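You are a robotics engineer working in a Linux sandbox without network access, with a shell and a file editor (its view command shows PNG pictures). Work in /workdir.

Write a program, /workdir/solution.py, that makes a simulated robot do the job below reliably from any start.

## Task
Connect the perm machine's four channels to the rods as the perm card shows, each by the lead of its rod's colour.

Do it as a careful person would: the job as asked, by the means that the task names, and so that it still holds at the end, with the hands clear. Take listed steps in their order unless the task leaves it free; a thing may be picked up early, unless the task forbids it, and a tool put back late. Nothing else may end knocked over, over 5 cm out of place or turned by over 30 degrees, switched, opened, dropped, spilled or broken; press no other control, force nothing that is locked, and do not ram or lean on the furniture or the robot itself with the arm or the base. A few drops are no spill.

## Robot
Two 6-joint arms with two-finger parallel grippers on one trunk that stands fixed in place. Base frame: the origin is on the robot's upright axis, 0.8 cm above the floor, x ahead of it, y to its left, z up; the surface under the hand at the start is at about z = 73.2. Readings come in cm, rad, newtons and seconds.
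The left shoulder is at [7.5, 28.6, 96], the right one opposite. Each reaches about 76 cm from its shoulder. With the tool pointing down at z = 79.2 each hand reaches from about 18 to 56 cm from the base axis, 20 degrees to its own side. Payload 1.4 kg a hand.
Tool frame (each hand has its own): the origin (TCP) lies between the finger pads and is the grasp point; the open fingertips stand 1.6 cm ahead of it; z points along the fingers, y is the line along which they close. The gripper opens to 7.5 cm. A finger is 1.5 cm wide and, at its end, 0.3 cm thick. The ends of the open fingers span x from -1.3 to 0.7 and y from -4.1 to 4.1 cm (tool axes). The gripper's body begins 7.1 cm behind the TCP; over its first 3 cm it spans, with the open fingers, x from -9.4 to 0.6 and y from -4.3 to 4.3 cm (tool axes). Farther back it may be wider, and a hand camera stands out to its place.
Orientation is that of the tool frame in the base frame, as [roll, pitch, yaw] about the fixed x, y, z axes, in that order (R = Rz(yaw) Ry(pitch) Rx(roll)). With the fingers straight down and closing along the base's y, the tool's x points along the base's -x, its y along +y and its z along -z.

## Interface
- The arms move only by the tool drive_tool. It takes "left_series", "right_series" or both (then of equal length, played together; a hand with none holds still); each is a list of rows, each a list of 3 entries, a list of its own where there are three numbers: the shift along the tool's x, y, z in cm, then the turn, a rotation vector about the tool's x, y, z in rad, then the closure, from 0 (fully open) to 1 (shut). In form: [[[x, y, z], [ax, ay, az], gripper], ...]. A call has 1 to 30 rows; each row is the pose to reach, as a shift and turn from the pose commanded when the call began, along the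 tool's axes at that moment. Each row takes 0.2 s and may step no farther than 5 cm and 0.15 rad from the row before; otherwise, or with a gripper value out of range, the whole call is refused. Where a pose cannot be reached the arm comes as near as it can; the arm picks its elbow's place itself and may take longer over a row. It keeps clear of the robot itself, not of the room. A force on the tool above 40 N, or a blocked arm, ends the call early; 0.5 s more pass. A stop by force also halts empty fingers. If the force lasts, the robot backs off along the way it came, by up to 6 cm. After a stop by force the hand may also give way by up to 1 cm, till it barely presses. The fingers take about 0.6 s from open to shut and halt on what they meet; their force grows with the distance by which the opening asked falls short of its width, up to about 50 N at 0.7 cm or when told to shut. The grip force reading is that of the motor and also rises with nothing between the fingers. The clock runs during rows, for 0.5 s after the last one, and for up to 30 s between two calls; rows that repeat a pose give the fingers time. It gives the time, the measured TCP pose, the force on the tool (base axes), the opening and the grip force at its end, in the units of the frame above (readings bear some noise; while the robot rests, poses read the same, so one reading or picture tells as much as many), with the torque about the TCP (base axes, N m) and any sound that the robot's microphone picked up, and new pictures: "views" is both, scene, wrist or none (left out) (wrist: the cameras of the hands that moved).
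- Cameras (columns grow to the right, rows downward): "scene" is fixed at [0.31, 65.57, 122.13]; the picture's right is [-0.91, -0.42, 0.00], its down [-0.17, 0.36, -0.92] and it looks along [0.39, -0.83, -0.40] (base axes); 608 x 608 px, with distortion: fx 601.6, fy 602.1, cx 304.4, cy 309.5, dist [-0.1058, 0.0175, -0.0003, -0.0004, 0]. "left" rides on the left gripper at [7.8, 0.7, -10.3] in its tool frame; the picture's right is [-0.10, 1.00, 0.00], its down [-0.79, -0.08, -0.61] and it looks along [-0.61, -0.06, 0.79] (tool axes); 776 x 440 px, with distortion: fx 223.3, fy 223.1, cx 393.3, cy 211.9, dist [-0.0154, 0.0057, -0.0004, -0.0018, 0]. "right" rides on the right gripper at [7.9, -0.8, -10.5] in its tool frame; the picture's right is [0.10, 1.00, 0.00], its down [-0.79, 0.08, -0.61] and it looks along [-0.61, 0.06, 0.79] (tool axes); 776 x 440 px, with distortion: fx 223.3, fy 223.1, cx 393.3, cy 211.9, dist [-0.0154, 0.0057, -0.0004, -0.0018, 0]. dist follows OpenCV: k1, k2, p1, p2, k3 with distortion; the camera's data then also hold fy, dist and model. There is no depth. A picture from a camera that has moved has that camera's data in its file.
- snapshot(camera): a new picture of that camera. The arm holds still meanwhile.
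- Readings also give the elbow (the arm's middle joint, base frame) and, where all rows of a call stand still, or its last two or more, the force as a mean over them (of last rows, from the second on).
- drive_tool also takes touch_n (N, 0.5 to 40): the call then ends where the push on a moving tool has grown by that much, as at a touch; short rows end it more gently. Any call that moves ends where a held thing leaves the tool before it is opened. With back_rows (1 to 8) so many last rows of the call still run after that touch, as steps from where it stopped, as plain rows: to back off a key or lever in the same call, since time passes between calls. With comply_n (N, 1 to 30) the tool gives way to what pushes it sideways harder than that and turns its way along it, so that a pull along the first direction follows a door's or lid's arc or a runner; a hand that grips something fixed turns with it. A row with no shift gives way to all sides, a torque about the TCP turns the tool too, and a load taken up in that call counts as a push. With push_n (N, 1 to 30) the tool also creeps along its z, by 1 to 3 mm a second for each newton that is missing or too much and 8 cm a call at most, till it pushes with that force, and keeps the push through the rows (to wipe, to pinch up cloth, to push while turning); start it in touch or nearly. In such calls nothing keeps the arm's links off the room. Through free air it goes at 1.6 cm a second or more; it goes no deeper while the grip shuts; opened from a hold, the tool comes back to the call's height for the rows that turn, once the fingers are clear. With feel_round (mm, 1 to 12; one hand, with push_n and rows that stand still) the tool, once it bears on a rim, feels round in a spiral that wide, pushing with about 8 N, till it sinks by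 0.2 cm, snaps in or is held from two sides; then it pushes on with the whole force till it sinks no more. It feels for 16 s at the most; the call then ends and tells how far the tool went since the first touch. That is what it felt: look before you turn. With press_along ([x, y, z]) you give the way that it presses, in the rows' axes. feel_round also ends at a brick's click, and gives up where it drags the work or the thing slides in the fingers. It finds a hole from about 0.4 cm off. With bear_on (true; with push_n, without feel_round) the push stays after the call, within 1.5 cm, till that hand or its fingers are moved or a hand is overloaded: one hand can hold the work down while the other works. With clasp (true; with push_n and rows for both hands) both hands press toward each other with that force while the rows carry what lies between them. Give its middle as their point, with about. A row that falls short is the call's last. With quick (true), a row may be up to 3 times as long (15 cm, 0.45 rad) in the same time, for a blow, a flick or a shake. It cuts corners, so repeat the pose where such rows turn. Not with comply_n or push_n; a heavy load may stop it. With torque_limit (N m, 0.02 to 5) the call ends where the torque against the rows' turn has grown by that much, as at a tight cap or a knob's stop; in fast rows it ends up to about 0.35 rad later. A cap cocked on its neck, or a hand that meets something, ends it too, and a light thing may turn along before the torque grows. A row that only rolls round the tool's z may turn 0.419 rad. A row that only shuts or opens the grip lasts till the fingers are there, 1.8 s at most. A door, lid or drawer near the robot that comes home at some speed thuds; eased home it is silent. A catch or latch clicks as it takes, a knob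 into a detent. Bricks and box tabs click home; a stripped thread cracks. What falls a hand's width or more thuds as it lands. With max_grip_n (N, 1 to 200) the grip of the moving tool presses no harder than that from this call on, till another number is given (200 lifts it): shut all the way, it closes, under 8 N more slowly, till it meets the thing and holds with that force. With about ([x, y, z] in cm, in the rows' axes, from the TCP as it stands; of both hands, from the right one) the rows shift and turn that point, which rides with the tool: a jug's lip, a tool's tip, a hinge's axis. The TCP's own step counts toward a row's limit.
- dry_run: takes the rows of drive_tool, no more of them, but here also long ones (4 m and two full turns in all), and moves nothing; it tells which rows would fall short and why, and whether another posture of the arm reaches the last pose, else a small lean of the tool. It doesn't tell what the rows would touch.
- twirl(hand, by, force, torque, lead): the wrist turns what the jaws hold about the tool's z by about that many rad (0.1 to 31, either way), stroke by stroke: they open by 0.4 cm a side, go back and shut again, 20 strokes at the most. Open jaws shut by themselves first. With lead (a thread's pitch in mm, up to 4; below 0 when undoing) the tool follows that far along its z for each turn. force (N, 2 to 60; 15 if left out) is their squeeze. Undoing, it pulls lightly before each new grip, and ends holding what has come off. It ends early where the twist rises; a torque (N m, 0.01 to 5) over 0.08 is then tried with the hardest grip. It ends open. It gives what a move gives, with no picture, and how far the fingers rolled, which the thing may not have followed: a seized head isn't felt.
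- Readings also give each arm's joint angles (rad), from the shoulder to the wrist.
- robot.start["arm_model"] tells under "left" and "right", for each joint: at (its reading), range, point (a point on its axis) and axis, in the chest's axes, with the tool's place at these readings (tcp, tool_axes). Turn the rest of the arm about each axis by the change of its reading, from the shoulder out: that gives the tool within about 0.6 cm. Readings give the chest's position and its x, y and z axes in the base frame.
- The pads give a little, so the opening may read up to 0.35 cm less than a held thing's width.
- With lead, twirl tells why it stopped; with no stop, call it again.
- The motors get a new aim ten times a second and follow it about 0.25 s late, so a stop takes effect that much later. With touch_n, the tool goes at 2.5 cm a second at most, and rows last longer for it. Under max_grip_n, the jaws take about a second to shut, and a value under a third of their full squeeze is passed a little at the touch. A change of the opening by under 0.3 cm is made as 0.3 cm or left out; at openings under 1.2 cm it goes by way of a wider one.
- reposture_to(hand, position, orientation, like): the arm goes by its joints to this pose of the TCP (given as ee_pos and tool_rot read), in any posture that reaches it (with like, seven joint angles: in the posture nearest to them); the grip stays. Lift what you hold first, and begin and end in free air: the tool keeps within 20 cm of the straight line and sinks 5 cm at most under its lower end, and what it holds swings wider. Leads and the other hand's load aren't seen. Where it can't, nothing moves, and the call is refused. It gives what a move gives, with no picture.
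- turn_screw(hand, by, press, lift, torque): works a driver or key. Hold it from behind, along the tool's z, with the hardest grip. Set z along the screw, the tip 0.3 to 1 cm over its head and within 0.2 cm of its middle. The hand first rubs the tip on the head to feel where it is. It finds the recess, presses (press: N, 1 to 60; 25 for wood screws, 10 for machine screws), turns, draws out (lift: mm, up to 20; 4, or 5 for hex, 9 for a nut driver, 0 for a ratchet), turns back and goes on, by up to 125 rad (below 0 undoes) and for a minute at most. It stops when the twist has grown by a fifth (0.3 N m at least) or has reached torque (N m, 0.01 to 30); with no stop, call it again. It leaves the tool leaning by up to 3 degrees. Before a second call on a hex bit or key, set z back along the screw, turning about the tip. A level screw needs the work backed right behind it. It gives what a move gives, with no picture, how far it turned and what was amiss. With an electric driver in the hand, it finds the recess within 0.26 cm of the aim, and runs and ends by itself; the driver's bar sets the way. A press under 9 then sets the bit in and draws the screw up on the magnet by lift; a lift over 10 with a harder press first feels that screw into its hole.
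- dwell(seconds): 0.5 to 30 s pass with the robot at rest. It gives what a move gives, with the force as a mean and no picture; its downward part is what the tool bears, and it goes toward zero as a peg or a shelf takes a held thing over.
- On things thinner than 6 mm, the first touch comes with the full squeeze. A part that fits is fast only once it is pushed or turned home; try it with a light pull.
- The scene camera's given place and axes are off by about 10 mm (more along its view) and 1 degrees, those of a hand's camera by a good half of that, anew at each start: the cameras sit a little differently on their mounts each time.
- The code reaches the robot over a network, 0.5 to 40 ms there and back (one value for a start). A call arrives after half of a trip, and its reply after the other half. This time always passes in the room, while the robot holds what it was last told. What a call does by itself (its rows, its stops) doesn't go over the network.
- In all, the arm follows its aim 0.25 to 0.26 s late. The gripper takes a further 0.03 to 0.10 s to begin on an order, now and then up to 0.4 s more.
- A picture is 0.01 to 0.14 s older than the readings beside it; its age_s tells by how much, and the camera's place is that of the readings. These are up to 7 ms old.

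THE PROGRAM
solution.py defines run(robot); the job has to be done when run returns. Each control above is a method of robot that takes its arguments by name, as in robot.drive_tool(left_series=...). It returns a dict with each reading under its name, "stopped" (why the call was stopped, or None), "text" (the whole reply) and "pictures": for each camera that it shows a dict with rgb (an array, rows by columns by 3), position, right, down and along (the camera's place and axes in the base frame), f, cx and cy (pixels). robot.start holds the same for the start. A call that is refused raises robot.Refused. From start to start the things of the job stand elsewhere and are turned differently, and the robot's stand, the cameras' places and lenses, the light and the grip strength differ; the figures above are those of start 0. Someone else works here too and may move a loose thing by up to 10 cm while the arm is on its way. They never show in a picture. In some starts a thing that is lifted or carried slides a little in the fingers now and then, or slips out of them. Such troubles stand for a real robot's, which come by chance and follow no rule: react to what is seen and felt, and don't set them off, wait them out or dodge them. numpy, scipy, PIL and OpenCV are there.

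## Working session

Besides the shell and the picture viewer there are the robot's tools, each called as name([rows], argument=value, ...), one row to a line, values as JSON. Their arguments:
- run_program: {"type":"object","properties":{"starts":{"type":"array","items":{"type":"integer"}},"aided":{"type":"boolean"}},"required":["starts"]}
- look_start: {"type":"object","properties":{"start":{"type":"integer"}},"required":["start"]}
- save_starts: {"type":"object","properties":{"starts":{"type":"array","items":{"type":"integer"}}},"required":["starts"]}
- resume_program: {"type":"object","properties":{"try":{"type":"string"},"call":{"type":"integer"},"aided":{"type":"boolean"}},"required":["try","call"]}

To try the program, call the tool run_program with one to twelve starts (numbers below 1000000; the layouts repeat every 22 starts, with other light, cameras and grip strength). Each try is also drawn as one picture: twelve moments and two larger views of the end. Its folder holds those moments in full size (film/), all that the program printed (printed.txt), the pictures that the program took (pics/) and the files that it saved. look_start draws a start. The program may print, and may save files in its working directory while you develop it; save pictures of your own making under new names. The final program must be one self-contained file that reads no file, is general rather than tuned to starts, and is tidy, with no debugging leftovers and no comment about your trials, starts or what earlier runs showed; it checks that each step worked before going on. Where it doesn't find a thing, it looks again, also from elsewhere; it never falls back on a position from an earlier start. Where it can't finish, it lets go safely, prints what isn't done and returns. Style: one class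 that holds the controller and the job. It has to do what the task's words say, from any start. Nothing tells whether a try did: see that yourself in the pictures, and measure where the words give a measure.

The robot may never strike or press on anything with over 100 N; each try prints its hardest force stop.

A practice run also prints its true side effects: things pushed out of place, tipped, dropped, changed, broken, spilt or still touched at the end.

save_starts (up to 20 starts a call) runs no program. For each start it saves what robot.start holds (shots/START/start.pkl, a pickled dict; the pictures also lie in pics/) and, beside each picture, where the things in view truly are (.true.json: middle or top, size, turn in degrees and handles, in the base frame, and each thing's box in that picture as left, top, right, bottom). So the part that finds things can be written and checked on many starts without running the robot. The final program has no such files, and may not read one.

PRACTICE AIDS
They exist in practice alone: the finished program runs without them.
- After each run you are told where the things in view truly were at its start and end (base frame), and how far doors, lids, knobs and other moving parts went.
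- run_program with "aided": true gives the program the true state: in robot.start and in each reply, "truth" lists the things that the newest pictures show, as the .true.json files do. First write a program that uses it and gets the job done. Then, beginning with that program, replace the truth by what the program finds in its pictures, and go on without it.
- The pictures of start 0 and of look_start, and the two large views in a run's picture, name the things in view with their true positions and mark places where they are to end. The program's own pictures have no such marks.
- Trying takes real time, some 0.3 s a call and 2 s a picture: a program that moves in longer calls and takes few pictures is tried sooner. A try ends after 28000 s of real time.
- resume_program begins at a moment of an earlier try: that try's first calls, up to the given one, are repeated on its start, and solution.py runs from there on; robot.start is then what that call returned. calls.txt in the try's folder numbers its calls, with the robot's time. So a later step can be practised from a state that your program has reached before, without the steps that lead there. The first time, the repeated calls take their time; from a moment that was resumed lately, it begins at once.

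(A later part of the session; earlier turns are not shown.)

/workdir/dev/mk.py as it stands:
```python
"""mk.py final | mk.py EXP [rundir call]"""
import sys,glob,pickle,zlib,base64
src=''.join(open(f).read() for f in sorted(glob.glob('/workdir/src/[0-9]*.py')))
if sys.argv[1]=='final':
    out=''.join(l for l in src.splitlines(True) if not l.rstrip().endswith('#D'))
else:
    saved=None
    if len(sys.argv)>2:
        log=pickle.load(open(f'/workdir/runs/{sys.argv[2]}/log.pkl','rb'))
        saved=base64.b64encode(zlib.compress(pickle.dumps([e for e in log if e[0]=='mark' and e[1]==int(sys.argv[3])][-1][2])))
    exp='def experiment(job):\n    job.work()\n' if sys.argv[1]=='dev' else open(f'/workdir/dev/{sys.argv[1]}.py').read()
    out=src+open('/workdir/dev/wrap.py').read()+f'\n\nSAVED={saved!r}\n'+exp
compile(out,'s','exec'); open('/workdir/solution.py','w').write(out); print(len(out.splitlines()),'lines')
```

run_program(starts=[397,398,400,402,403,406,407,410,411,412,415,416])

```text
start 397: the program ran to its end; ended at 763 s after 425 calls; force stops 0; side effects: none; picture: runs/042_start397/film.png
truly, at the start (base frame, cm): red lead middle [28.6, -1.0, 74.9]; red plug middle [24.9, 22.0, 75.3], turned -171.0 degrees; red plug middle [32.2, -24.1, 75.3], turned -171.0 degrees; blue lead middle [34.0, -4.5, 74.9]; blue plug middle [30.3, 18.5, 75.3], turned -171.0 degrees; blue plug middle [37.4, -27.5, 75.3], turned -171.0 degrees; yellow lead middle [44.7, -15.7, 75.0]; yellow plug middle [36.9, 6.0, 75.3], turned -155.0 degrees; yellow plug middle [53.1, -37.1, 75.3], turned -160.0 degrees; green lead middle [39.3, 1.2, 74.9]; green plug middle [33.6, 23.6, 75.3], turned -160.0 degrees; green plug middle [45.0, -21.3, 75.5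], turned -161.0 degrees; perm machine middle [52.9, 7.7, 80.4], turned -83.0 degrees
truly, at the end (base frame, cm): red lead middle [35.6, -9.2, 76.6]; red plug middle [46.7, -0.2, 78.8], turned 97.0 degrees; red plug middle [48.6, -15.6, 78.8], turned -83.0 degrees; blue lead middle [39.3, -4.5, 76.8]; blue plug middle [45.0, 14.0, 78.8], turned 98.0 degrees; blue plug middle [49.1, -20.4, 78.8], turned -83.0 degrees; yellow lead middle [39.5, -11.9, 76.7]; yellow plug middle [46.1, 4.5, 78.8], turned 97.0 degrees; yellow plug middle [49.8, -25.2, 78.8], turned -83.0 degrees; green lead middle [35.4, -1.9, 76.4]; green plug middle [45.5, 9.3, 78.8], turned 97.0 degrees; green plug middle [48.0, -10.9, 78.8], turned -83.0 degrees
Done: the four channels are connected to the rods as the card shows.
seated 8 steps 11 ssssssss [1.32 1.3  1.33 1.29 1.32 1.21 1.11 1.22]

start 398: the program ran to its end; ended at 669 s after 367 calls; force stops 0; side effects: none; picture: runs/042_start398/film.png
truly, at the start (base frame, cm): red lead middle [37.6, -15.9, 73.3]; red plug middle [40.0, 7.2, 73.7], turned 174.0 degrees; red plug middle [35.0, -39.1, 73.7], turned 174.0 degrees; blue lead middle [46.6, 1.0, 73.3]; blue plug middle [53.3, 23.3, 73.7], turned 164.0 degrees; blue plug middle [39.8, -21.2, 73.7], turned 164.0 degrees; yellow lead middle [44.5, -1.3, 73.5]; yellow plug middle [45.7, 20.9, 73.7], turned 154.0 degrees; yellow plug middle [45.5, -23.7, 73.7], turned 164.0 degrees; green lead middle [47.9, -9.1, 73.4]; green plug middle [47.1, 14.0, 73.7], turned -172.0 degrees; green plug middle [46.8, -32.4, 73.7], turned 179.0 degrees; perm rod holder middle [58.9, -23.7, 76.4], turned -92.0 degrees
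truly, at the end (base frame, cm): red lead middle [42.7, -12.6, 75.1]; red plug middle [55.2, -6.3, 77.2], turned 89.0 degrees; red plug middle [54.4, -20.6, 77.2], turned -95.0 degrees; blue lead middle [46.2, -8.7, 75.1]; blue plug middle [55.4, 8.0, 77.2], turned 90.0 degrees; blue plug middle [53.9, -25.3, 77.2], turned -96.0 degrees; yellow lead middle [45.1, -14.6, 75.1]; yellow plug middle [55.3, -1.5, 77.2], turned 89.0 degrees; yellow plug middle [53.5, -30.1, 77.2], turned -95.0 degrees; green lead middle [43.4, -5.8, 74.8]; green plug middle [55.3, 3.3, 77.2], turned 89.0 degrees; green plug middle [54.9, -15.8, 77.2], turned -95.0 degrees
Done: the four channels are connected to the rods as the card shows.
seated 8 steps 10 ssssssss [1.29 1.28 1.32 1.3  1.24 1.3  1.12 1.26]

start 400: the program ran to its end; ended at 743 s after 422 calls; force stops 2, the hardest at 42 N; side effects: none; picture: runs/042_start400/film.png
truly, at the start (base frame, cm): red lead middle [34.8, -2.5, 73.9]; red plug middle [32.2, 20.5, 74.3], turned -170.0 degrees; red plug middle [36.2, -25.8, 74.3], turned -175.0 degrees; blue lead middle [33.8, 14.3, 73.9]; blue plug middle [36.2, 37.5, 74.3], turned 173.0 degrees; blue plug middle [31.0, -8.8, 74.3], turned 174.0 degrees; yellow lead middle [40.0, 6.3, 73.9]; yellow plug middle [37.8, 29.5, 74.3], turned -175.0 degrees; yellow plug middle [42.0, -16.9, 74.3], turned -175.0 degrees; green lead middle [45.8, 9.8, 73.9]; green plug middle [44.5, 33.0, 74.3], turned -177.0 degrees; green plug middle [46.9, -13.5, 74.3], turned -177.0 degrees; perm machine middle [54.8, 20.2, 79.5], turned -82.0 degrees; perm rod holder middle [55.7, -5.8, 77.0], turned -93.0 degrees
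truly, at the end (base frame, cm): red lead middle [37.4, 3.3, 75.5]; red plug middle [48.7, 12.0, 77.8], turned 98.0 degrees; red plug middle [50.0, -4.1, 77.8], turned -88.0 degrees; blue lead middle [40.3, 8.0, 76.2]; blue plug middle [46.6, 26.2, 77.8], turned 99.0 degrees; blue plug middle [50.2, -8.9, 77.8], turned -89.0 degrees; yellow lead middle [40.3, 2.3, 75.6]; yellow plug middle [48.0, 16.8, 77.8], turned 98.0 degrees; yellow plug middle [50.3, -13.7, 77.8], turned -89.0 degrees; green lead middle [38.4, 12.7, 75.9]; green plug middle [47.2, 21.5, 77.8], turned 98.0 degrees; green plug middle [49.8, 0.7, 77.8], turned -88.0 degrees; perm machine middle [54.8, 20.2, 79.5], turned -82.0 degrees
Done: the four channels are connected to the rods as the card shows.
seated 8 steps 12 ssssssss [1.28 1.29 1.23 1.16 1.25 1.27 1.32 1.3 ]

start 402: the program ran to its end; ended at 1175 s after 609 calls; force stops 0; side effects: none; picture: runs/042_start402/film.png
truly, at the start (base frame, cm): red lead middle [40.9, -14.2, 74.1]; red plug middle [31.9, 6.4, 74.4], turned -138.0 degrees; red plug middle [43.7, -37.1, 74.4], turned -174.0 degrees; blue lead middle [36.1, 7.7, 74.0]; blue plug middle [32.4, 30.7, 74.4], turned -171.0 degrees; blue plug middle [39.6, -15.4, 74.4], turned -171.0 degrees; yellow lead middle [41.3, -2.4, 74.0]; yellow plug middle [36.5, 20.2, 74.4], turned -172.0 degrees; yellow plug middle [44.5, -24.7, 74.4], turned 170.0 degrees; green lead middle [46.9, 1.9, 74.0]; green plug middle [46.4, 25.2, 74.4], turned -179.0 degrees; green plug middle [47.1, -21.4, 74.4], turned -179.0 degrees; perm machine middle [54.3, 10.7, 79.5], turned -82.0 degrees; perm rod holder middle [56.7, -14.6, 77.0], turned -83.0 degrees
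truly, at the end (base frame, cm): red lead middle [45.5, -4.5, 77.4]; red plug middle [49.6, 1.8, 77.9], turned 88.0 degrees; red plug middle [51.6, -12.7, 77.9], turned -83.0 degrees; blue lead middle [40.9, -2.1, 76.2]; blue plug middle [46.5, 15.9, 77.9], turned 103.0 degrees; blue plug middle [52.2, -17.4, 77.9], turned -84.0 degrees; yellow lead middle [40.9, -9.0, 75.7]; yellow plug middle [48.6, 6.5, 77.9], turned 103.0 degrees; yellow plug middle [52.7, -22.2, 77.9], turned -83.0 degrees; green lead middle [37.8, 0.4, 75.6]; green plug middle [47.5, 11.2, 77.9], turned 102.0 degrees; green plug middle [51.0, -7.9, 77.9], turned -83.0 degrees
The green lead: the plug doesn't show between the fingers.
The red lead: something is in the hand's way.
The red lead: the hand didn't get over the cord.
Done: the four channels are connected to the rods as the card shows.
seated 8 steps 17 ssssssss [1.3  1.32 1.28 1.25 1.24 1.28 1.29 1.15]

start 403: the program ran to its end; ended at 706 s after 389 calls; force stops 0; side effects: none; picture: runs/042_start403/film.png
truly, at the start (base frame, cm): red lead middle [31.2, -16.1, 74.9]; red plug middle [30.8, 7.2, 75.3], turned -179.0 degrees; red plug middle [31.4, -39.4, 75.3], turned -179.0 degrees; blue lead middle [37.7, -2.2, 74.9]; blue plug middle [39.4, 21.1, 75.3], turned 176.0 degrees; blue plug middle [35.7, -25.4, 75.3], turned 176.0 degrees; yellow lead middle [44.5, -2.3, 74.9]; yellow plug middle [50.0, 20.4, 75.3], turned 169.0 degrees; yellow plug middle [40.3, -25.1, 75.3], turned 179.0 degrees; green lead middle [44.8, 1.7, 75.0]; green plug middle [42.8, 24.8, 75.3], turned 180.0 degrees; green plug middle [45.3, -21.2, 75.3], turned 167.0 degrees; perm machine middle [54.2, 2.1, 80.5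], turned -91.0 degrees; perm rod holder middle [54.5, -22.5, 78.0], turned -87.0 degrees
truly, at the end (base frame, cm): red lead middle [35.7, -12.3, 76.7]; red plug middle [46.9, -5.0, 78.8], turned 89.0 degrees; red plug middle [48.6, -19.7, 78.8], turned -91.0 degrees; blue lead middle [39.8, -7.6, 76.4]; blue plug middle [47.1, 9.4, 78.8], turned 90.0 degrees; blue plug middle [48.5, -24.5, 78.8], turned -91.0 degrees; yellow lead middle [38.3, -13.6, 76.3]; yellow plug middle [47.0, -0.2, 78.8], turned 89.0 degrees; yellow plug middle [48.4, -29.2, 78.8], turned -92.0 degrees; green lead middle [37.2, -8.2, 76.6]; green plug middle [47.0, 4.6, 78.8], turned 90.0 degrees; green plug middle [48.8, -14.9, 78.8], turned -91.0 degrees; perm rod holder middle [55.8, -22.2, 78.0], turned -91.0 degrees
Done: the four channels are connected to the rods as the card shows.
seated 8 steps 10 ssssssss [1.3  1.26 1.3  1.29 1.34 1.3  1.22 1.27]

start 406: the program ran to its end; ended at 690 s after 381 calls; force stops 0; side effects: none; picture: runs/042_start406/film.png
truly, at the start (base frame, cm): red lead middle [37.5, -19.3, 73.6]; red plug middle [35.3, 3.9, 74.0], turned -174.0 degrees; red plug middle [39.6, -42.4, 74.0], turned -175.0 degrees; blue lead middle [42.9, -3.2, 73.8]; blue plug middle [43.6, 19.8, 74.0], turned 168.0 degrees; blue plug middle [47.6, -25.7, 74.1], turned -163.0 degrees; yellow lead middle [41.5, -10.4, 73.6]; yellow plug middle [44.0, 12.4, 74.0], turned -175.0 degrees; yellow plug middle [37.7, -33.2, 74.0], turned 173.0 degrees; green lead middle [46.6, -1.2, 73.6]; green plug middle [47.3, 22.1, 74.0], turned 178.0 degrees; green plug middle [45.7, -24.5, 74.0], turned 177.0 degrees; perm rod holder middle [58.1,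 -23.5, 76.7], turned -94.0 degrees; perm machine middle [58.1, -0.3, 79.2], turned -88.0 degrees
truly, at the end (base frame, cm): red lead middle [39.0, -13.5, 75.1]; red plug middle [51.1, -7.5, 77.5], turned 91.0 degrees; red plug middle [51.1, -20.5, 77.5], turned -94.0 degrees; blue lead middle [42.1, -9.6, 75.6]; blue plug middle [50.9, 6.9, 77.5], turned -59.0 degrees; blue plug middle [50.8, -25.3, 77.5], turned -121.0 degrees; yellow lead middle [40.4, -16.4, 75.3]; yellow plug middle [51.1, -2.7, 77.5], turned 91.0 degrees; yellow plug middle [50.4, -30.1, 77.5], turned -94.0 degrees; green lead middle [41.1, -9.3, 75.2]; green plug middle [51.0, 2.1, 77.5], turned 91.0 degrees; green plug middle [51.5, -15.8, 77.5], turned -94.0 degrees; perm rod holder middle [58.2, -23.5, 76.7], turned -94.0 degrees
Done: the four channels are connected to the rods as the card shows.
seated 8 steps 11 ssssssss [1.23 1.3  1.32 1.3  1.32 1.28 1.19 1.4 ]

start 407: the program ran to its end; ended at 714 s after 387 calls; force stops 0; side effects: none; picture: runs/042_start407/film.png
truly, at the start (base frame, cm): red lead middle [33.4, 7.8, 73.4]; red plug middle [33.6, 31.0, 73.8], turned 179.0 degrees; red plug middle [33.0, -15.5, 73.8], turned 179.0 degrees; blue lead middle [40.7, 3.7, 73.4]; blue plug middle [43.2, 26.8, 73.8], turned 174.0 degrees; blue plug middle [38.0, -19.5, 73.8], turned 174.0 degrees; yellow lead middle [49.2, -8.9, 73.4]; yellow plug middle [44.4, 13.9, 73.8], turned -169.0 degrees; yellow plug middle [53.7, -31.7, 73.8], turned -169.0 degrees; green lead middle [47.7, 11.4, 73.4]; green plug middle [44.5, 34.5, 73.8], turned -172.0 degrees; green plug middle [50.7, -11.7, 73.8], turned -172.0 degrees; perm machine middle [58.4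, 10.7, 78.9], turned -90.0 degrees
truly, at the end (base frame, cm): red lead middle [39.7, -3.2, 75.1]; red plug middle [51.2, 3.8, 77.3], turned 88.0 degrees; red plug middle [52.5, -9.8, 77.3], turned -89.0 degrees; blue lead middle [43.4, 1.8, 75.6]; blue plug middle [51.7, 18.2, 77.3], turned 89.0 degrees; blue plug middle [52.6, -14.6, 77.3], turned -90.0 degrees; yellow lead middle [41.9, -5.6, 75.0]; yellow plug middle [51.4, 8.6, 77.3], turned 88.0 degrees; yellow plug middle [52.5, -19.4, 77.3], turned -90.0 degrees; green lead middle [40.6, 5.7, 74.9]; green plug middle [51.6, 13.4, 77.3], turned 88.0 degrees; green plug middle [52.4, -5.0, 77.3], turned -89.0 degrees
Done: the four channels are connected to the rods as the card shows.
seated 8 steps 11 ssssssss [1.29 1.31 1.3  1.3  1.26 1.29 1.27 1.21]

start 410: the program ran to its end; ended at 603 s after 344 calls; force stops 0; side effects: none; picture: runs/042_start410/film.png
truly, at the start (base frame, cm): red lead middle [33.5, -13.7, 73.5]; red plug middle [31.4, 9.5, 73.9], turned -175.0 degrees; red plug middle [35.4, -37.0, 73.9], turned -175.0 degrees; blue lead middle [39.1, -1.5, 73.5]; blue plug middle [38.6, 21.8, 73.9], turned -179.0 degrees; blue plug middle [39.6, -24.8, 73.9], turned -179.0 degrees; yellow lead middle [46.6, -14.6, 73.6]; yellow plug middle [40.4, 7.9, 74.0], turned -170.0 degrees; yellow plug middle [52.4, -37.1, 73.9], turned -164.0 degrees; green lead middle [42.8, -0.9, 73.5]; green plug middle [44.1, 22.0, 73.9], turned -176.0 degrees; green plug middle [43.7, -23.7, 73.9], turned -162.0 degrees; perm machine middle [57.6, 4.5, 79.1], turned -84.0 degrees; perm rod holder middle [60.7, -18.3, 76.6], turned -85.0 degrees
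truly, at the end (base frame, cm): red lead middle [40.4, -8.9, 75.3]; red plug middle [51.2, -2.8, 77.4], turned 93.0 degrees; red plug middle [53.5, -16.5, 77.4], turned -85.0 degrees; blue lead middle [43.6, -5.5, 75.3]; blue plug middle [50.4, 11.5, 77.4], turned 94.0 degrees; blue plug middle [53.9, -21.3, 77.4], turned -85.0 degrees; yellow lead middle [42.9, -13.4, 75.0]; yellow plug middle [51.0, 2.0, 77.4], turned 93.0 degrees; yellow plug middle [54.4, -26.1, 77.4], turned -85.0 degrees; green lead middle [41.8, -5.4, 75.2]; green plug middle [50.7, 6.8, 77.5], turned 93.0 degrees; green plug middle [53.0, -11.8, 77.4], turned -84.0 degrees
Done: the four channels are connected to the rods as the card shows.
seated 8 steps 8 ssssssss [1.33 1.31 1.32 1.29 1.3  1.32 1.23 1.3 ]

start 411: the program ran to its end; ended at 632 s after 358 calls; force stops 0; side effects: none; picture: runs/042_start411/film.png
truly, at the start (base frame, cm): red lead middle [32.4, -12.0, 73.5]; red plug middle [33.4, 11.3, 73.9], turned 177.0 degrees; red plug middle [31.2, -35.2, 73.9], turned 177.0 degrees; blue lead middle [35.5, -6.1, 73.6]; blue plug middle [41.2, 16.1, 73.9], turned 162.0 degrees; blue plug middle [35.9, -28.8, 73.9], turned -166.0 degrees; yellow lead middle [39.3, -13.2, 73.5]; yellow plug middle [41.9, 9.3, 73.9], turned -173.0 degrees; yellow plug middle [37.8, -36.1, 73.9], turned -174.0 degrees; green lead middle [38.3, 1.9, 73.6]; green plug middle [34.5, 24.8, 73.9], turned -172.0 degrees; green plug middle [42.6, -20.8, 73.9], turned -176.0 degrees; perm rod holder middle [53.8, -26.2, 76.5], turned -89.0 degrees; perm machine middle [54.7, -2.7, 79.0], turned -89.0 degrees
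truly, at the end (base frame, cm): red lead middle [36.8, -16.4, 75.2]; red plug middle [49.2, -9.5, 77.4], turned 88.0 degrees; red plug middle [48.8, -23.5, 77.4], turned -92.0 degrees; blue lead middle [40.5, -11.2, 75.6]; blue plug middle [49.7, 4.8, 77.4], turned 89.0 degrees; blue plug middle [48.6, -28.3, 77.4], turned -92.0 degrees; yellow lead middle [40.5, -19.4, 75.0]; yellow plug middle [49.4, -4.7, 77.4], turned 88.0 degrees; yellow plug middle [48.5, -33.1, 77.4], turned -92.0 degrees; green lead middle [41.2, -7.7, 75.1]; green plug middle [49.5, 0.1, 77.4], turned 88.0 degrees; green plug middle [48.9, -18.7, 77.4], turned 126.0 degrees; perm rod holder middle [55.9, -26.1, 76.5], turned -92.0 degrees
Done: the four channels are connected to the rods as the card shows.
seated 8 steps 9 ssssssss [1.32 1.35 1.31 1.31 1.31 1.2  1.31 1.39]

start 412: the program ran to its end; ended at 665 s after 369 calls; force stops 0; side effects: none; picture: runs/042_start412/film.png
truly, at the start (base frame, cm): red lead middle [31.2, -25.9, 74.3]; red plug middle [30.8, -2.7, 74.8], turned -179.0 degrees; red plug middle [31.4, -49.3, 74.8], turned -179.0 degrees; blue lead middle [30.2, -3.9, 74.3]; blue plug middle [32.8, 19.3, 74.8], turned 173.0 degrees; blue plug middle [27.4, -27.0, 74.8], turned 173.0 degrees; yellow lead middle [43.4, -23.5, 74.4]; yellow plug middle [39.8, -0.5, 74.8], turned -172.0 degrees; yellow plug middle [44.7, -46.7, 74.8], turned 180.0 degrees; green lead middle [42.8, -10.3, 74.3]; green plug middle [44.2, 12.8, 74.8], turned -178.0 degrees; green plug middle [39.3, -33.3, 74.8], turned 169.0 degrees; perm rod holder middle [52.0, -29.9, 77.4], turned -93.0 degrees; perm machine middle [54.8, -5.1, 79.9], turned -93.0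 degrees
truly, at the end (base frame, cm): red lead middle [35.6, -17.6, 75.9]; red plug middle [48.2, -11.4, 78.3], turned 82.0 degrees; red plug middle [46.9, -26.7, 78.2], turned -96.0 degrees; blue lead middle [40.2, -13.3, 77.3]; blue plug middle [50.1, 2.9, 78.3], turned 83.0 degrees; blue plug middle [46.5, -31.5, 78.3], turned -97.0 degrees; yellow lead middle [37.8, -20.5, 76.0]; yellow plug middle [48.8, -6.6, 78.3], turned 82.0 degrees; yellow plug middle [45.9, -36.3, 78.3], turned -96.0 degrees; green lead middle [37.1, -10.4, 75.9]; green plug middle [49.5, -1.9, 78.3], turned 82.0 degrees; green plug middle [47.5, -22.0, 78.3], turned -96.0 degrees; perm rod holder middle [53.9, -29.9, 77.4], turned -96.0 degrees
Done: the four channels are connected to the rods as the card shows.
seated 8 steps 11 ssssssss [1.32 1.32 1.32 1.29 1.29 1.18 1.28 1.21]

start 415: the program ran to its end; ended at 772 s after 417 calls; force stops 0; side effects: none; picture: runs/042_start415/film.png
truly, at the start (base frame, cm): red lead middle [33.0, -4.4, 73.7]; red plug middle [32.4, 18.9, 74.2], turned -179.0 degrees; red plug middle [33.3, -27.7, 74.2], turned -179.0 degrees; blue lead middle [40.8, 8.8, 73.7]; blue plug middle [48.8, 29.6, 74.2], turned 167.0 degrees; blue plug middle [38.9, -12.3, 74.2], turned -155.0 degrees; yellow lead middle [42.3, -2.9, 73.8]; yellow plug middle [41.6, 20.3, 74.2], turned 179.0 degrees; yellow plug middle [43.9, -26.0, 74.2], turned -178.0 degrees; green lead middle [45.2, 10.4, 73.8]; green plug middle [42.6, 33.5, 74.2], turned 178.0 degrees; green plug middle [47.0, -12.6, 74.2], turned 176.0 degrees; perm rod holder middle [56.0, -12.9, 76.8], turned -87.0 degrees; perm machine middle [55.2, 12.2, 79.3], turned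 -80.0 degrees
truly, at the end (base frame, cm): red lead middle [38.0, -4.5, 75.5]; red plug middle [49.3, 3.9, 77.7], turned 100.0 degrees; red plug middle [50.9, -10.6, 77.7], turned -87.0 degrees; blue lead middle [40.6, -0.2, 75.6]; blue plug middle [46.8, 18.1, 77.7], turned 101.0 degrees; blue plug middle [51.2, -15.3, 77.7], turned -88.0 degrees; yellow lead middle [40.5, -5.5, 75.6]; yellow plug middle [48.5, 8.6, 77.7], turned 99.0 degrees; yellow plug middle [51.4, -20.1, 77.7], turned -87.0 degrees; green lead middle [37.6, 2.7, 75.3]; green plug middle [47.6, 13.4, 77.7], turned 99.0 degrees; green plug middle [50.7, -5.8, 77.7], turned -87.0 degrees
Done: the four channels are connected to the rods as the card shows.
seated 8 steps 12 ssssssss [1.31 1.3  1.3  1.31 1.28 1.29 1.23 1.35]

start 416: the program ran to its end; ended at 804 s after 434 calls; force stops 0; side effects: none; picture: runs/042_start416/film.png
truly, at the start (base frame, cm): red lead middle [31.1, -22.0, 74.9]; red plug middle [27.7, 1.0, 75.3], turned -172.0 degrees; red plug middle [34.3, -45.1, 75.3], turned -172.0 degrees; blue lead middle [38.2, -0.9, 75.0]; blue plug middle [40.5, 22.2, 75.3], turned 171.0 degrees; blue plug middle [34.0, -23.6, 75.3], turned 163.0 degrees; yellow lead middle [37.9, -15.4, 75.0]; yellow plug middle [36.0, 7.7, 75.3], turned 179.0 degrees; yellow plug middle [37.2, -38.3, 75.3], turned 168.0 degrees; green lead middle [44.5, -16.6, 74.9]; green plug middle [40.7, 6.4, 75.3], turned -172.0 degrees; green plug middle [48.1, -39.6, 75.3], turned -171.0 degrees; perm rod holder middle [53.8, -22.7, 77.9], turned -86.0 degrees; perm machine middle [51.9, 1.6, 80.4], turned -93.0 degrees
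truly, at the end (base frame, cm): red lead middle [33.7, -12.8, 76.4]; red plug middle [44.2, -5.2, 78.8], turned 86.0 degrees; red plug middle [46.9, -20.4, 78.8], turned -87.0 degrees; blue lead middle [39.1, -8.5, 77.2]; blue plug middle [45.1, 9.1, 78.8], turned 87.0 degrees; blue plug middle [47.3, -25.1, 78.8], turned -88.0 degrees; yellow lead middle [39.1, -12.9, 76.9]; yellow plug middle [44.5, -0.4, 78.8], turned 86.0 degrees; yellow plug middle [47.5, -29.9, 78.8], turned -88.0 degrees; green lead middle [38.5, -9.4, 76.4]; green plug middle [44.8, 4.4, 78.8], turned -94.0 degrees; green plug middle [46.8, -15.6, 78.8], turned -86.0 degrees
Done: the four channels are connected to the rods as the card shows.
seated 8 steps 13 ssssssss [1.19 1.32 1.14 1.27 1.3  1.31 1.31 1.37]
```

```bash
cd /workdir/dev; python steps.py 42
```

```text
042_start397: gRh0~0b0, 0 yRm2✓ gRm1✓ bRm0✓ gRh0~0f0, 0 gLh0✓ yRh3~0f0, 0 rRm3✓ rRh1✓ yRh3✓ bRh2✓
042_start398: gRh0~0f0, 0(h c43p17) gRm1✓ gRh0✓ bLm0✓ yLm2✓ rRh1✓ rRm3✓ yRh3✓ bRh2~0f0, 0 bRh2✓
042_start400: gRh0~0f20, 0<force c41p14>(h c43p15) gLm1~0b-20, 0<force c60p18> rLh1✓ rLm3✓ gLh0✓ gLm1✓ bLh2✓ yRh3~0f0, 0 yRh3✓ yLm2~0f0, 0 yLm2✓ bLm0✓
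042_start402: gRh0~35b0, 0 gLm1~0f-20, 0 yRm2✓ bRm0✓ gRm1✓ gLh0 [c206p67 the plug doesn't show between the fingers] gLh0✓ rRh1✓ TOWc313p104<reach c316p105><reach c318p106> [c318p106 something is in the hand's way] TOWc349p119 [c349p119 the hand didn't get over the cord] TOWc373p129 bRh2✓ TOWc460p162 rRm3~0f0, 0 rRm3✓ yRh3~0f0, 0 yRh3✓
042_start403: gRh0~20f20, 30(h c52p18) gRh0✓ rRh1✓ rRm3✓ gRm1✓ bRm0✓ yLm2~35b0, 0 yRm2✓ yRh3✓ bRh2✓
042_start406: bRh2~35f0, 0 gRh0~0b0, 0 gRm1~35f0, 0 rRh1✓ rRm3✓ yRm2✓ gRm1✓ gRh0✓ bRh2✓ yRh3✓ bRm0✓
042_start407: gRh0~0b20, 0 yRm2✓ gLh0✓ bLm0✓ gLm1✓ rLh1✓ rRm3✓ bRh2~0f0, 0 bRh2✓ yRh3~0f0, 0 yRh3✓
042_start410: rRh1✓ yRm2✓ gRh0✓ rRm3✓ bRm0(h c210p72)✓ bRh2✓ yRh3✓ gRm1✓
042_start411: gRh0~0b0, 0(h c41p16) yRm2✓ gRm1✓ gRh0(h c144p48)✓ rRh1✓ bRh2✓ yRh3✓ rRm3✓ bRm0✓
042_start412: gRh0~0f0, 0 yRm2✓ rRm3✓ gRm1~20f0, 0 gRh0✓ gRm1✓ bRm0✓ rRh1✓ bRh2~0f0, 0 bRh2✓ yRh3✓
042_start415: gRh0~20b20, 0 yLm2~0f0, 0 gLh0✓ yRm2✓ gLm1✓ rLh1✓ bLh2~20f0, 0 rRm3✓ bRh2✓ yRh3✓ bRm0~35f-20, 0 bLm0(h c384p113)✓
042_start416: gLm1~35b0, 0 gRh0~0f0, 0 bRh2~0f0, 0 yRh3✓ rRm3✓ rRh1✓ bRh2~0f0, 0 bRh2✓ gRh0✓ bLm0~0b0, 0 yRm2✓ gRm1(h c364p113)✓ bRm0✓
```

```bash
cd /workdir/dev; python mk.py final; cd ..; wc -l solution.py; python -c "import ast;ast.parse(open('solution.py').read())"; grep -n "open(\|pickle\|#D\|imwrite\|save" solution.py | head; sed -n 1,200p solution.py
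```

```text
1883 lines
1883 solution.py
781:        saved = self.state.copy(), self.covariance.copy(), self.rods
785:            if unit == "holder" and saved[2] is None:
795:        self.state, self.covariance, self.rods = saved
969:        saved, matches = (self.state.copy(), self.covariance.copy()), []
975:        self.state, self.covariance = saved
1020:        saved, stood = (self.state.copy(), self.covariance.copy()), self.pose(unit)[0]
1024:        self.state, self.covariance = saved
"""Wire the perm machine's four channels to the rods as the perm card shows.

Lengths are in cm. A pose is (origin, axes). The hand frame sits at the TCP with z from the
fingertips to the wrist and x away from the camera. The machine's and the holder's frames sit
under the middle of their fronts with x along the sockets; a plug's sits in the middle of its
body with x along its pin.

One Kalman filter holds the arms' joint errors, the camera mounts, the table's height and the
poses of the things. It is fed by fitting the things' outlines to the hand cameras' pictures.
"""
import itertools
from contextlib import suppress
from types import SimpleNamespace

import cv2
import numpy as np
from scipy import ndimage
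from scipy.spatial import ConvexHull
from scipy.spatial.transform import Rotation

SIDE = {"left": 1, "right": -1}
OTHER = {"left": "right", "right": "left"}
COLOURS = ("red", "green", "blue", "yellow")
TONES = {"light": (.33, .33, .33), "dark": (-.33, -.33, -.33), "red": (.8, -1., 0.),
         "green": (-.9, 1., 0.), "blue": (-.8, 0., 1.), "yellow": (.35, .45, -1.)}
UNITS = ("machine", "holder")

# The parts.
UNIT_HEIGHT = {"machine": 11.7, "holder": 6.7}
UNIT_WIDTH, UNIT_DEPTH = 20.6, 12.
SOCKETS = np.array([(0, y, 4.05) for y in (7.2, 2.4, -2.4, -7.2)])
RING_RADIUS, CAP_RADIUS, CAP_DEPTH = .81, 1.59, 1.31
BAND = ((-9.97, 9.97), (1.89, 6.62))
DISPLAY = ((-9.44, -2.10), (7.90, 10.88))
PLUG_HALF = np.array([1.36, .68, .68])
PLUG_ROUNDING, PIN, BOOT, CORD = .28, 1.38, 1.08, 42.

# The hand. FINGER_EDGE is a finger's outline as its camera sees it, y from the pad outward.
TOOL_TO_HAND = np.diag([-1., 1., -1.])
FINGER_EDGE = np.array([(-.65, 2.26, 5.4), (-.63, 2.18, 4.62), (-.63, .68, 1.02), (-.64, .21, -1.63),
                        (-.54, -.03, -1.76), (.68, -.07, -1.56), (3.97, .09, 2.2)])
FINGER = np.array([(x, y, z) for x, thick, z in [
    (-.6, .3, -1.75), (.7, .3, -1.56), (-.63, .7, 1), (-.63, 1.5, 3), (-.65, 2.3, 5.4), (1.9, .6, -.4),
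    (3.2, .9, .9), (5.2, 1.5, 2.3), (7.3, 2, 3.6), (9.4, 2.3, 4.8)] for y in (0, thick)])
HOUSING = np.array([(x, side * y, z) for side in (1, -1) for x, y, z in [
    (0, 4.5, 7), (4.5, 4.5, 7), (9.4, 4.5, 7), (9.4, 0, 7), (0, 4.5, 10), (9.4, 4.5, 10),
    (-9.3, 2.2, 9), (-6.5, 2.2, 11), (-10.5, 2.2, 11.5), (1, 3, 15), (9, 5, 13), (11, 5, 18), (2, 4, 24)]])
FINGERTIP = np.array([0, 0, -1.6])
FULL_OPENING, GRASP_OPENING, HELD_OPENING = 7.5, 2.7, 1.3
EDGEWISE = 1.5  # from this opening on a plug is held by its edges
WORK_TILT = 45
DIRECT = (WORK_TILT, False, 0, 0)

# The arm, from the shoulder out.
JOINTS = [0, 1, 3, 4, 5, 6]
STIFFNESS = np.array([80., 80., 80., 10., 10., 10.])
FLEX = np.array([.001, .001, .001, .009, .009, .009])
BACKLASH = np.array([.0028, 0, 0, 0, .001, .001])
PLAY = np.array([.0025, .0015, .001, .0015, .0025, .0025])
ELBOW_FOLD = 2.77

# Where each quantity lies in the filter's state.
SLOTS = {name: slice(6 * i, 6 * i + 6) for i, name in enumerate(
    [(kind, hand) for hand in SIDE for kind in ("offset", "play", "mount")]
    + ["machine", "holder", "plug", "held"])}
TABLE = 6 * len(SLOTS)
UP = np.array([0., 0., 1.])
WIDE_SEARCH = (7, 6, 5, 4, 3, 2, 2)  # pixels
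ATTITUDES = tuple(itertools.product((0, .2), (0, .52, -.52)))  # pitch, roll
LYING_SPREAD = (1., 1., .15, .3, .06, .15)
RAISED_SPREAD = (.6, .6, .3, .3, .2, .3)
STANDING_SPREAD = (.6, .6, .08, .04, .012, .01)
PUSHED_SPREAD = (.6, .4, .3, .05, .03, .03)


def turn(vector):
    return cv2.Rodrigues(np.array(vector, float))[0]


def turn_vector(axes):
    return Rotation.from_matrix(axes).as_rotvec()


def axes_of(yaw, pitch=0., roll=0.):
    return turn([0, 0, yaw]) @ turn([0, pitch, 0]) @ turn([roll, 0, 0])


def compose(a, b):
    return a[0] + a[1] @ b[0], a[1] @ b[1]


def invert(a):
    return -a[1].T @ a[0], a[1].T


def place(pose, points):
    return np.asarray(points, float) @ pose[1].T + pose[0]


def lattice(*axes):
    return np.array(list(itertools.product(*axes)), float)


def norm(vectors):
    return np.linalg.norm(vectors, axis=-1)


def disc(centre, radius):
    angles = np.linspace(0, 2 * np.pi, 32, endpoint=False)
    return centre + radius * np.c_[0 * angles, np.cos(angles), np.sin(angles)]


def rounded_box(half, radius):
    ways = lattice(*[(0, .5, 1)] * 3)
    ways = ways[ways.max(1) == 1]
    corner = half - radius + radius * ways / norm(ways)[:, None]
    return np.vstack([corner * signs for signs in lattice(*[(-1, 1)] * 3)])


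def box_distance(points, low, high):
    beyond = np.maximum(low - points, points - high)
    return norm(np.maximum(beyond, 0)) + np.minimum(beyond.max(-1), 0)


def shifted(pose, shift):
    return pose[0] + shift, pose[1]


def heading(pose):
    return np.arctan2(pose[1][1, 0], pose[1][0, 0])


def facing(pose, way):
    """A level pose, turned half round if it points against this way."""
    return pose[0], pose[1] @ axes_of(np.pi * (pose[1][:, 0] @ way < 0))


def level(pose):
    return pose[0], axes_of(heading(pose))


def unrolled(pose):
    """A plug's pose without its roll, and without its pitch unless that is marked."""
    pitch = -np.arcsin(pose[1][2, 0])
    return pose[0], axes_of(heading(pose), pitch * (abs(pitch) > .12))


def grip(tilt, backward=False, lean=0, skew=0):
    """The hand's pose in the frame of a lying plug, with the fingertips just off the table."""
    tilt, lean, skew = np.radians([tilt, lean, skew])
    axes = axes_of(np.pi * backward, -tilt)
    tips = FINGER[[0, 2]] @ axes.T
    height = (.15 - PLUG_HALF[2] + .5 * abs(np.sin(lean))) / np.cos(lean) - tips[:, 2].min()
    return compose((np.zeros(3), axes_of(skew, 0, lean)), (np.array([-tips[:, 0].mean(), 0, height]), axes))


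def gape(hold):
    """The opening that the fingers need for a hold."""
    return GRASP_OPENING + 2.4 * abs(hold[1][0, 1])


def same_plug(a, b):
    return a.colour == b.colour and norm(a.pose[0] - b.pose[0]) < 3


def new_step(cost, hand, plug, socket, way=DIRECT, tow=None, pin=None):
    """A step takes a plug to its socket, or to a spot on the table, or tows its cord along a path."""
    return SimpleNamespace(cost=cost, hand=hand, plug=plug, socket=socket, way=way, tow=tow, pin=pin, spot=None)


def sample(image, pixels):
    pixels = np.asarray(pixels, np.float32)
    grid = pixels.reshape(-1, *pixels.shape[-2:])
    values = cv2.remap(image, grid[..., 0], grid[..., 1], cv2.INTER_LINEAR)
    return values.reshape(pixels.shape[:-1] + image.shape[2:])


PLUG_BODY = rounded_box(PLUG_HALF, PLUG_ROUNDING)
PLUG_BOOT = np.vstack([disc([-PLUG_HALF[0], 0, 0], .42), disc([-PLUG_HALF[0] - BOOT, 0, 0], .3)])
CORD_START = disc([-PLUG_HALF[0] - BOOT, 0, 0], .255)
CAP = np.vstack([disc([x, 0, 0], CAP_RADIUS) for x in (0, CAP_DEPTH)])
PIN_TIP = np.array([PLUG_HALF[0] + PIN, 0, 0])
HOME_DEPTH, SHALLOW = 1.2, .7
PUSHES = ((12, 2.5), (15, 2.5), (18, 2.5), (20, 3), (21, 3), (22, 3), (24, 3.5), (26, 3.5), (28, 3.5))  # N, degrees
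MOST_STEPS = 40
CELL = .2
TABLE_GRID = np.stack(np.meshgrid(np.arange(14, 80, CELL), np.arange(-64, 64, CELL), 0), -1)[:, :, 0]


class Trouble(Exception):
    """A step didn't work."""


class PermJob:
    """The controller and the job."""

    def __init__(self, robot):
        self.robot = robot
        self.reading = robot.start
        self.arms = {hand: self.build_arm(hand) for hand in SIDE}
```

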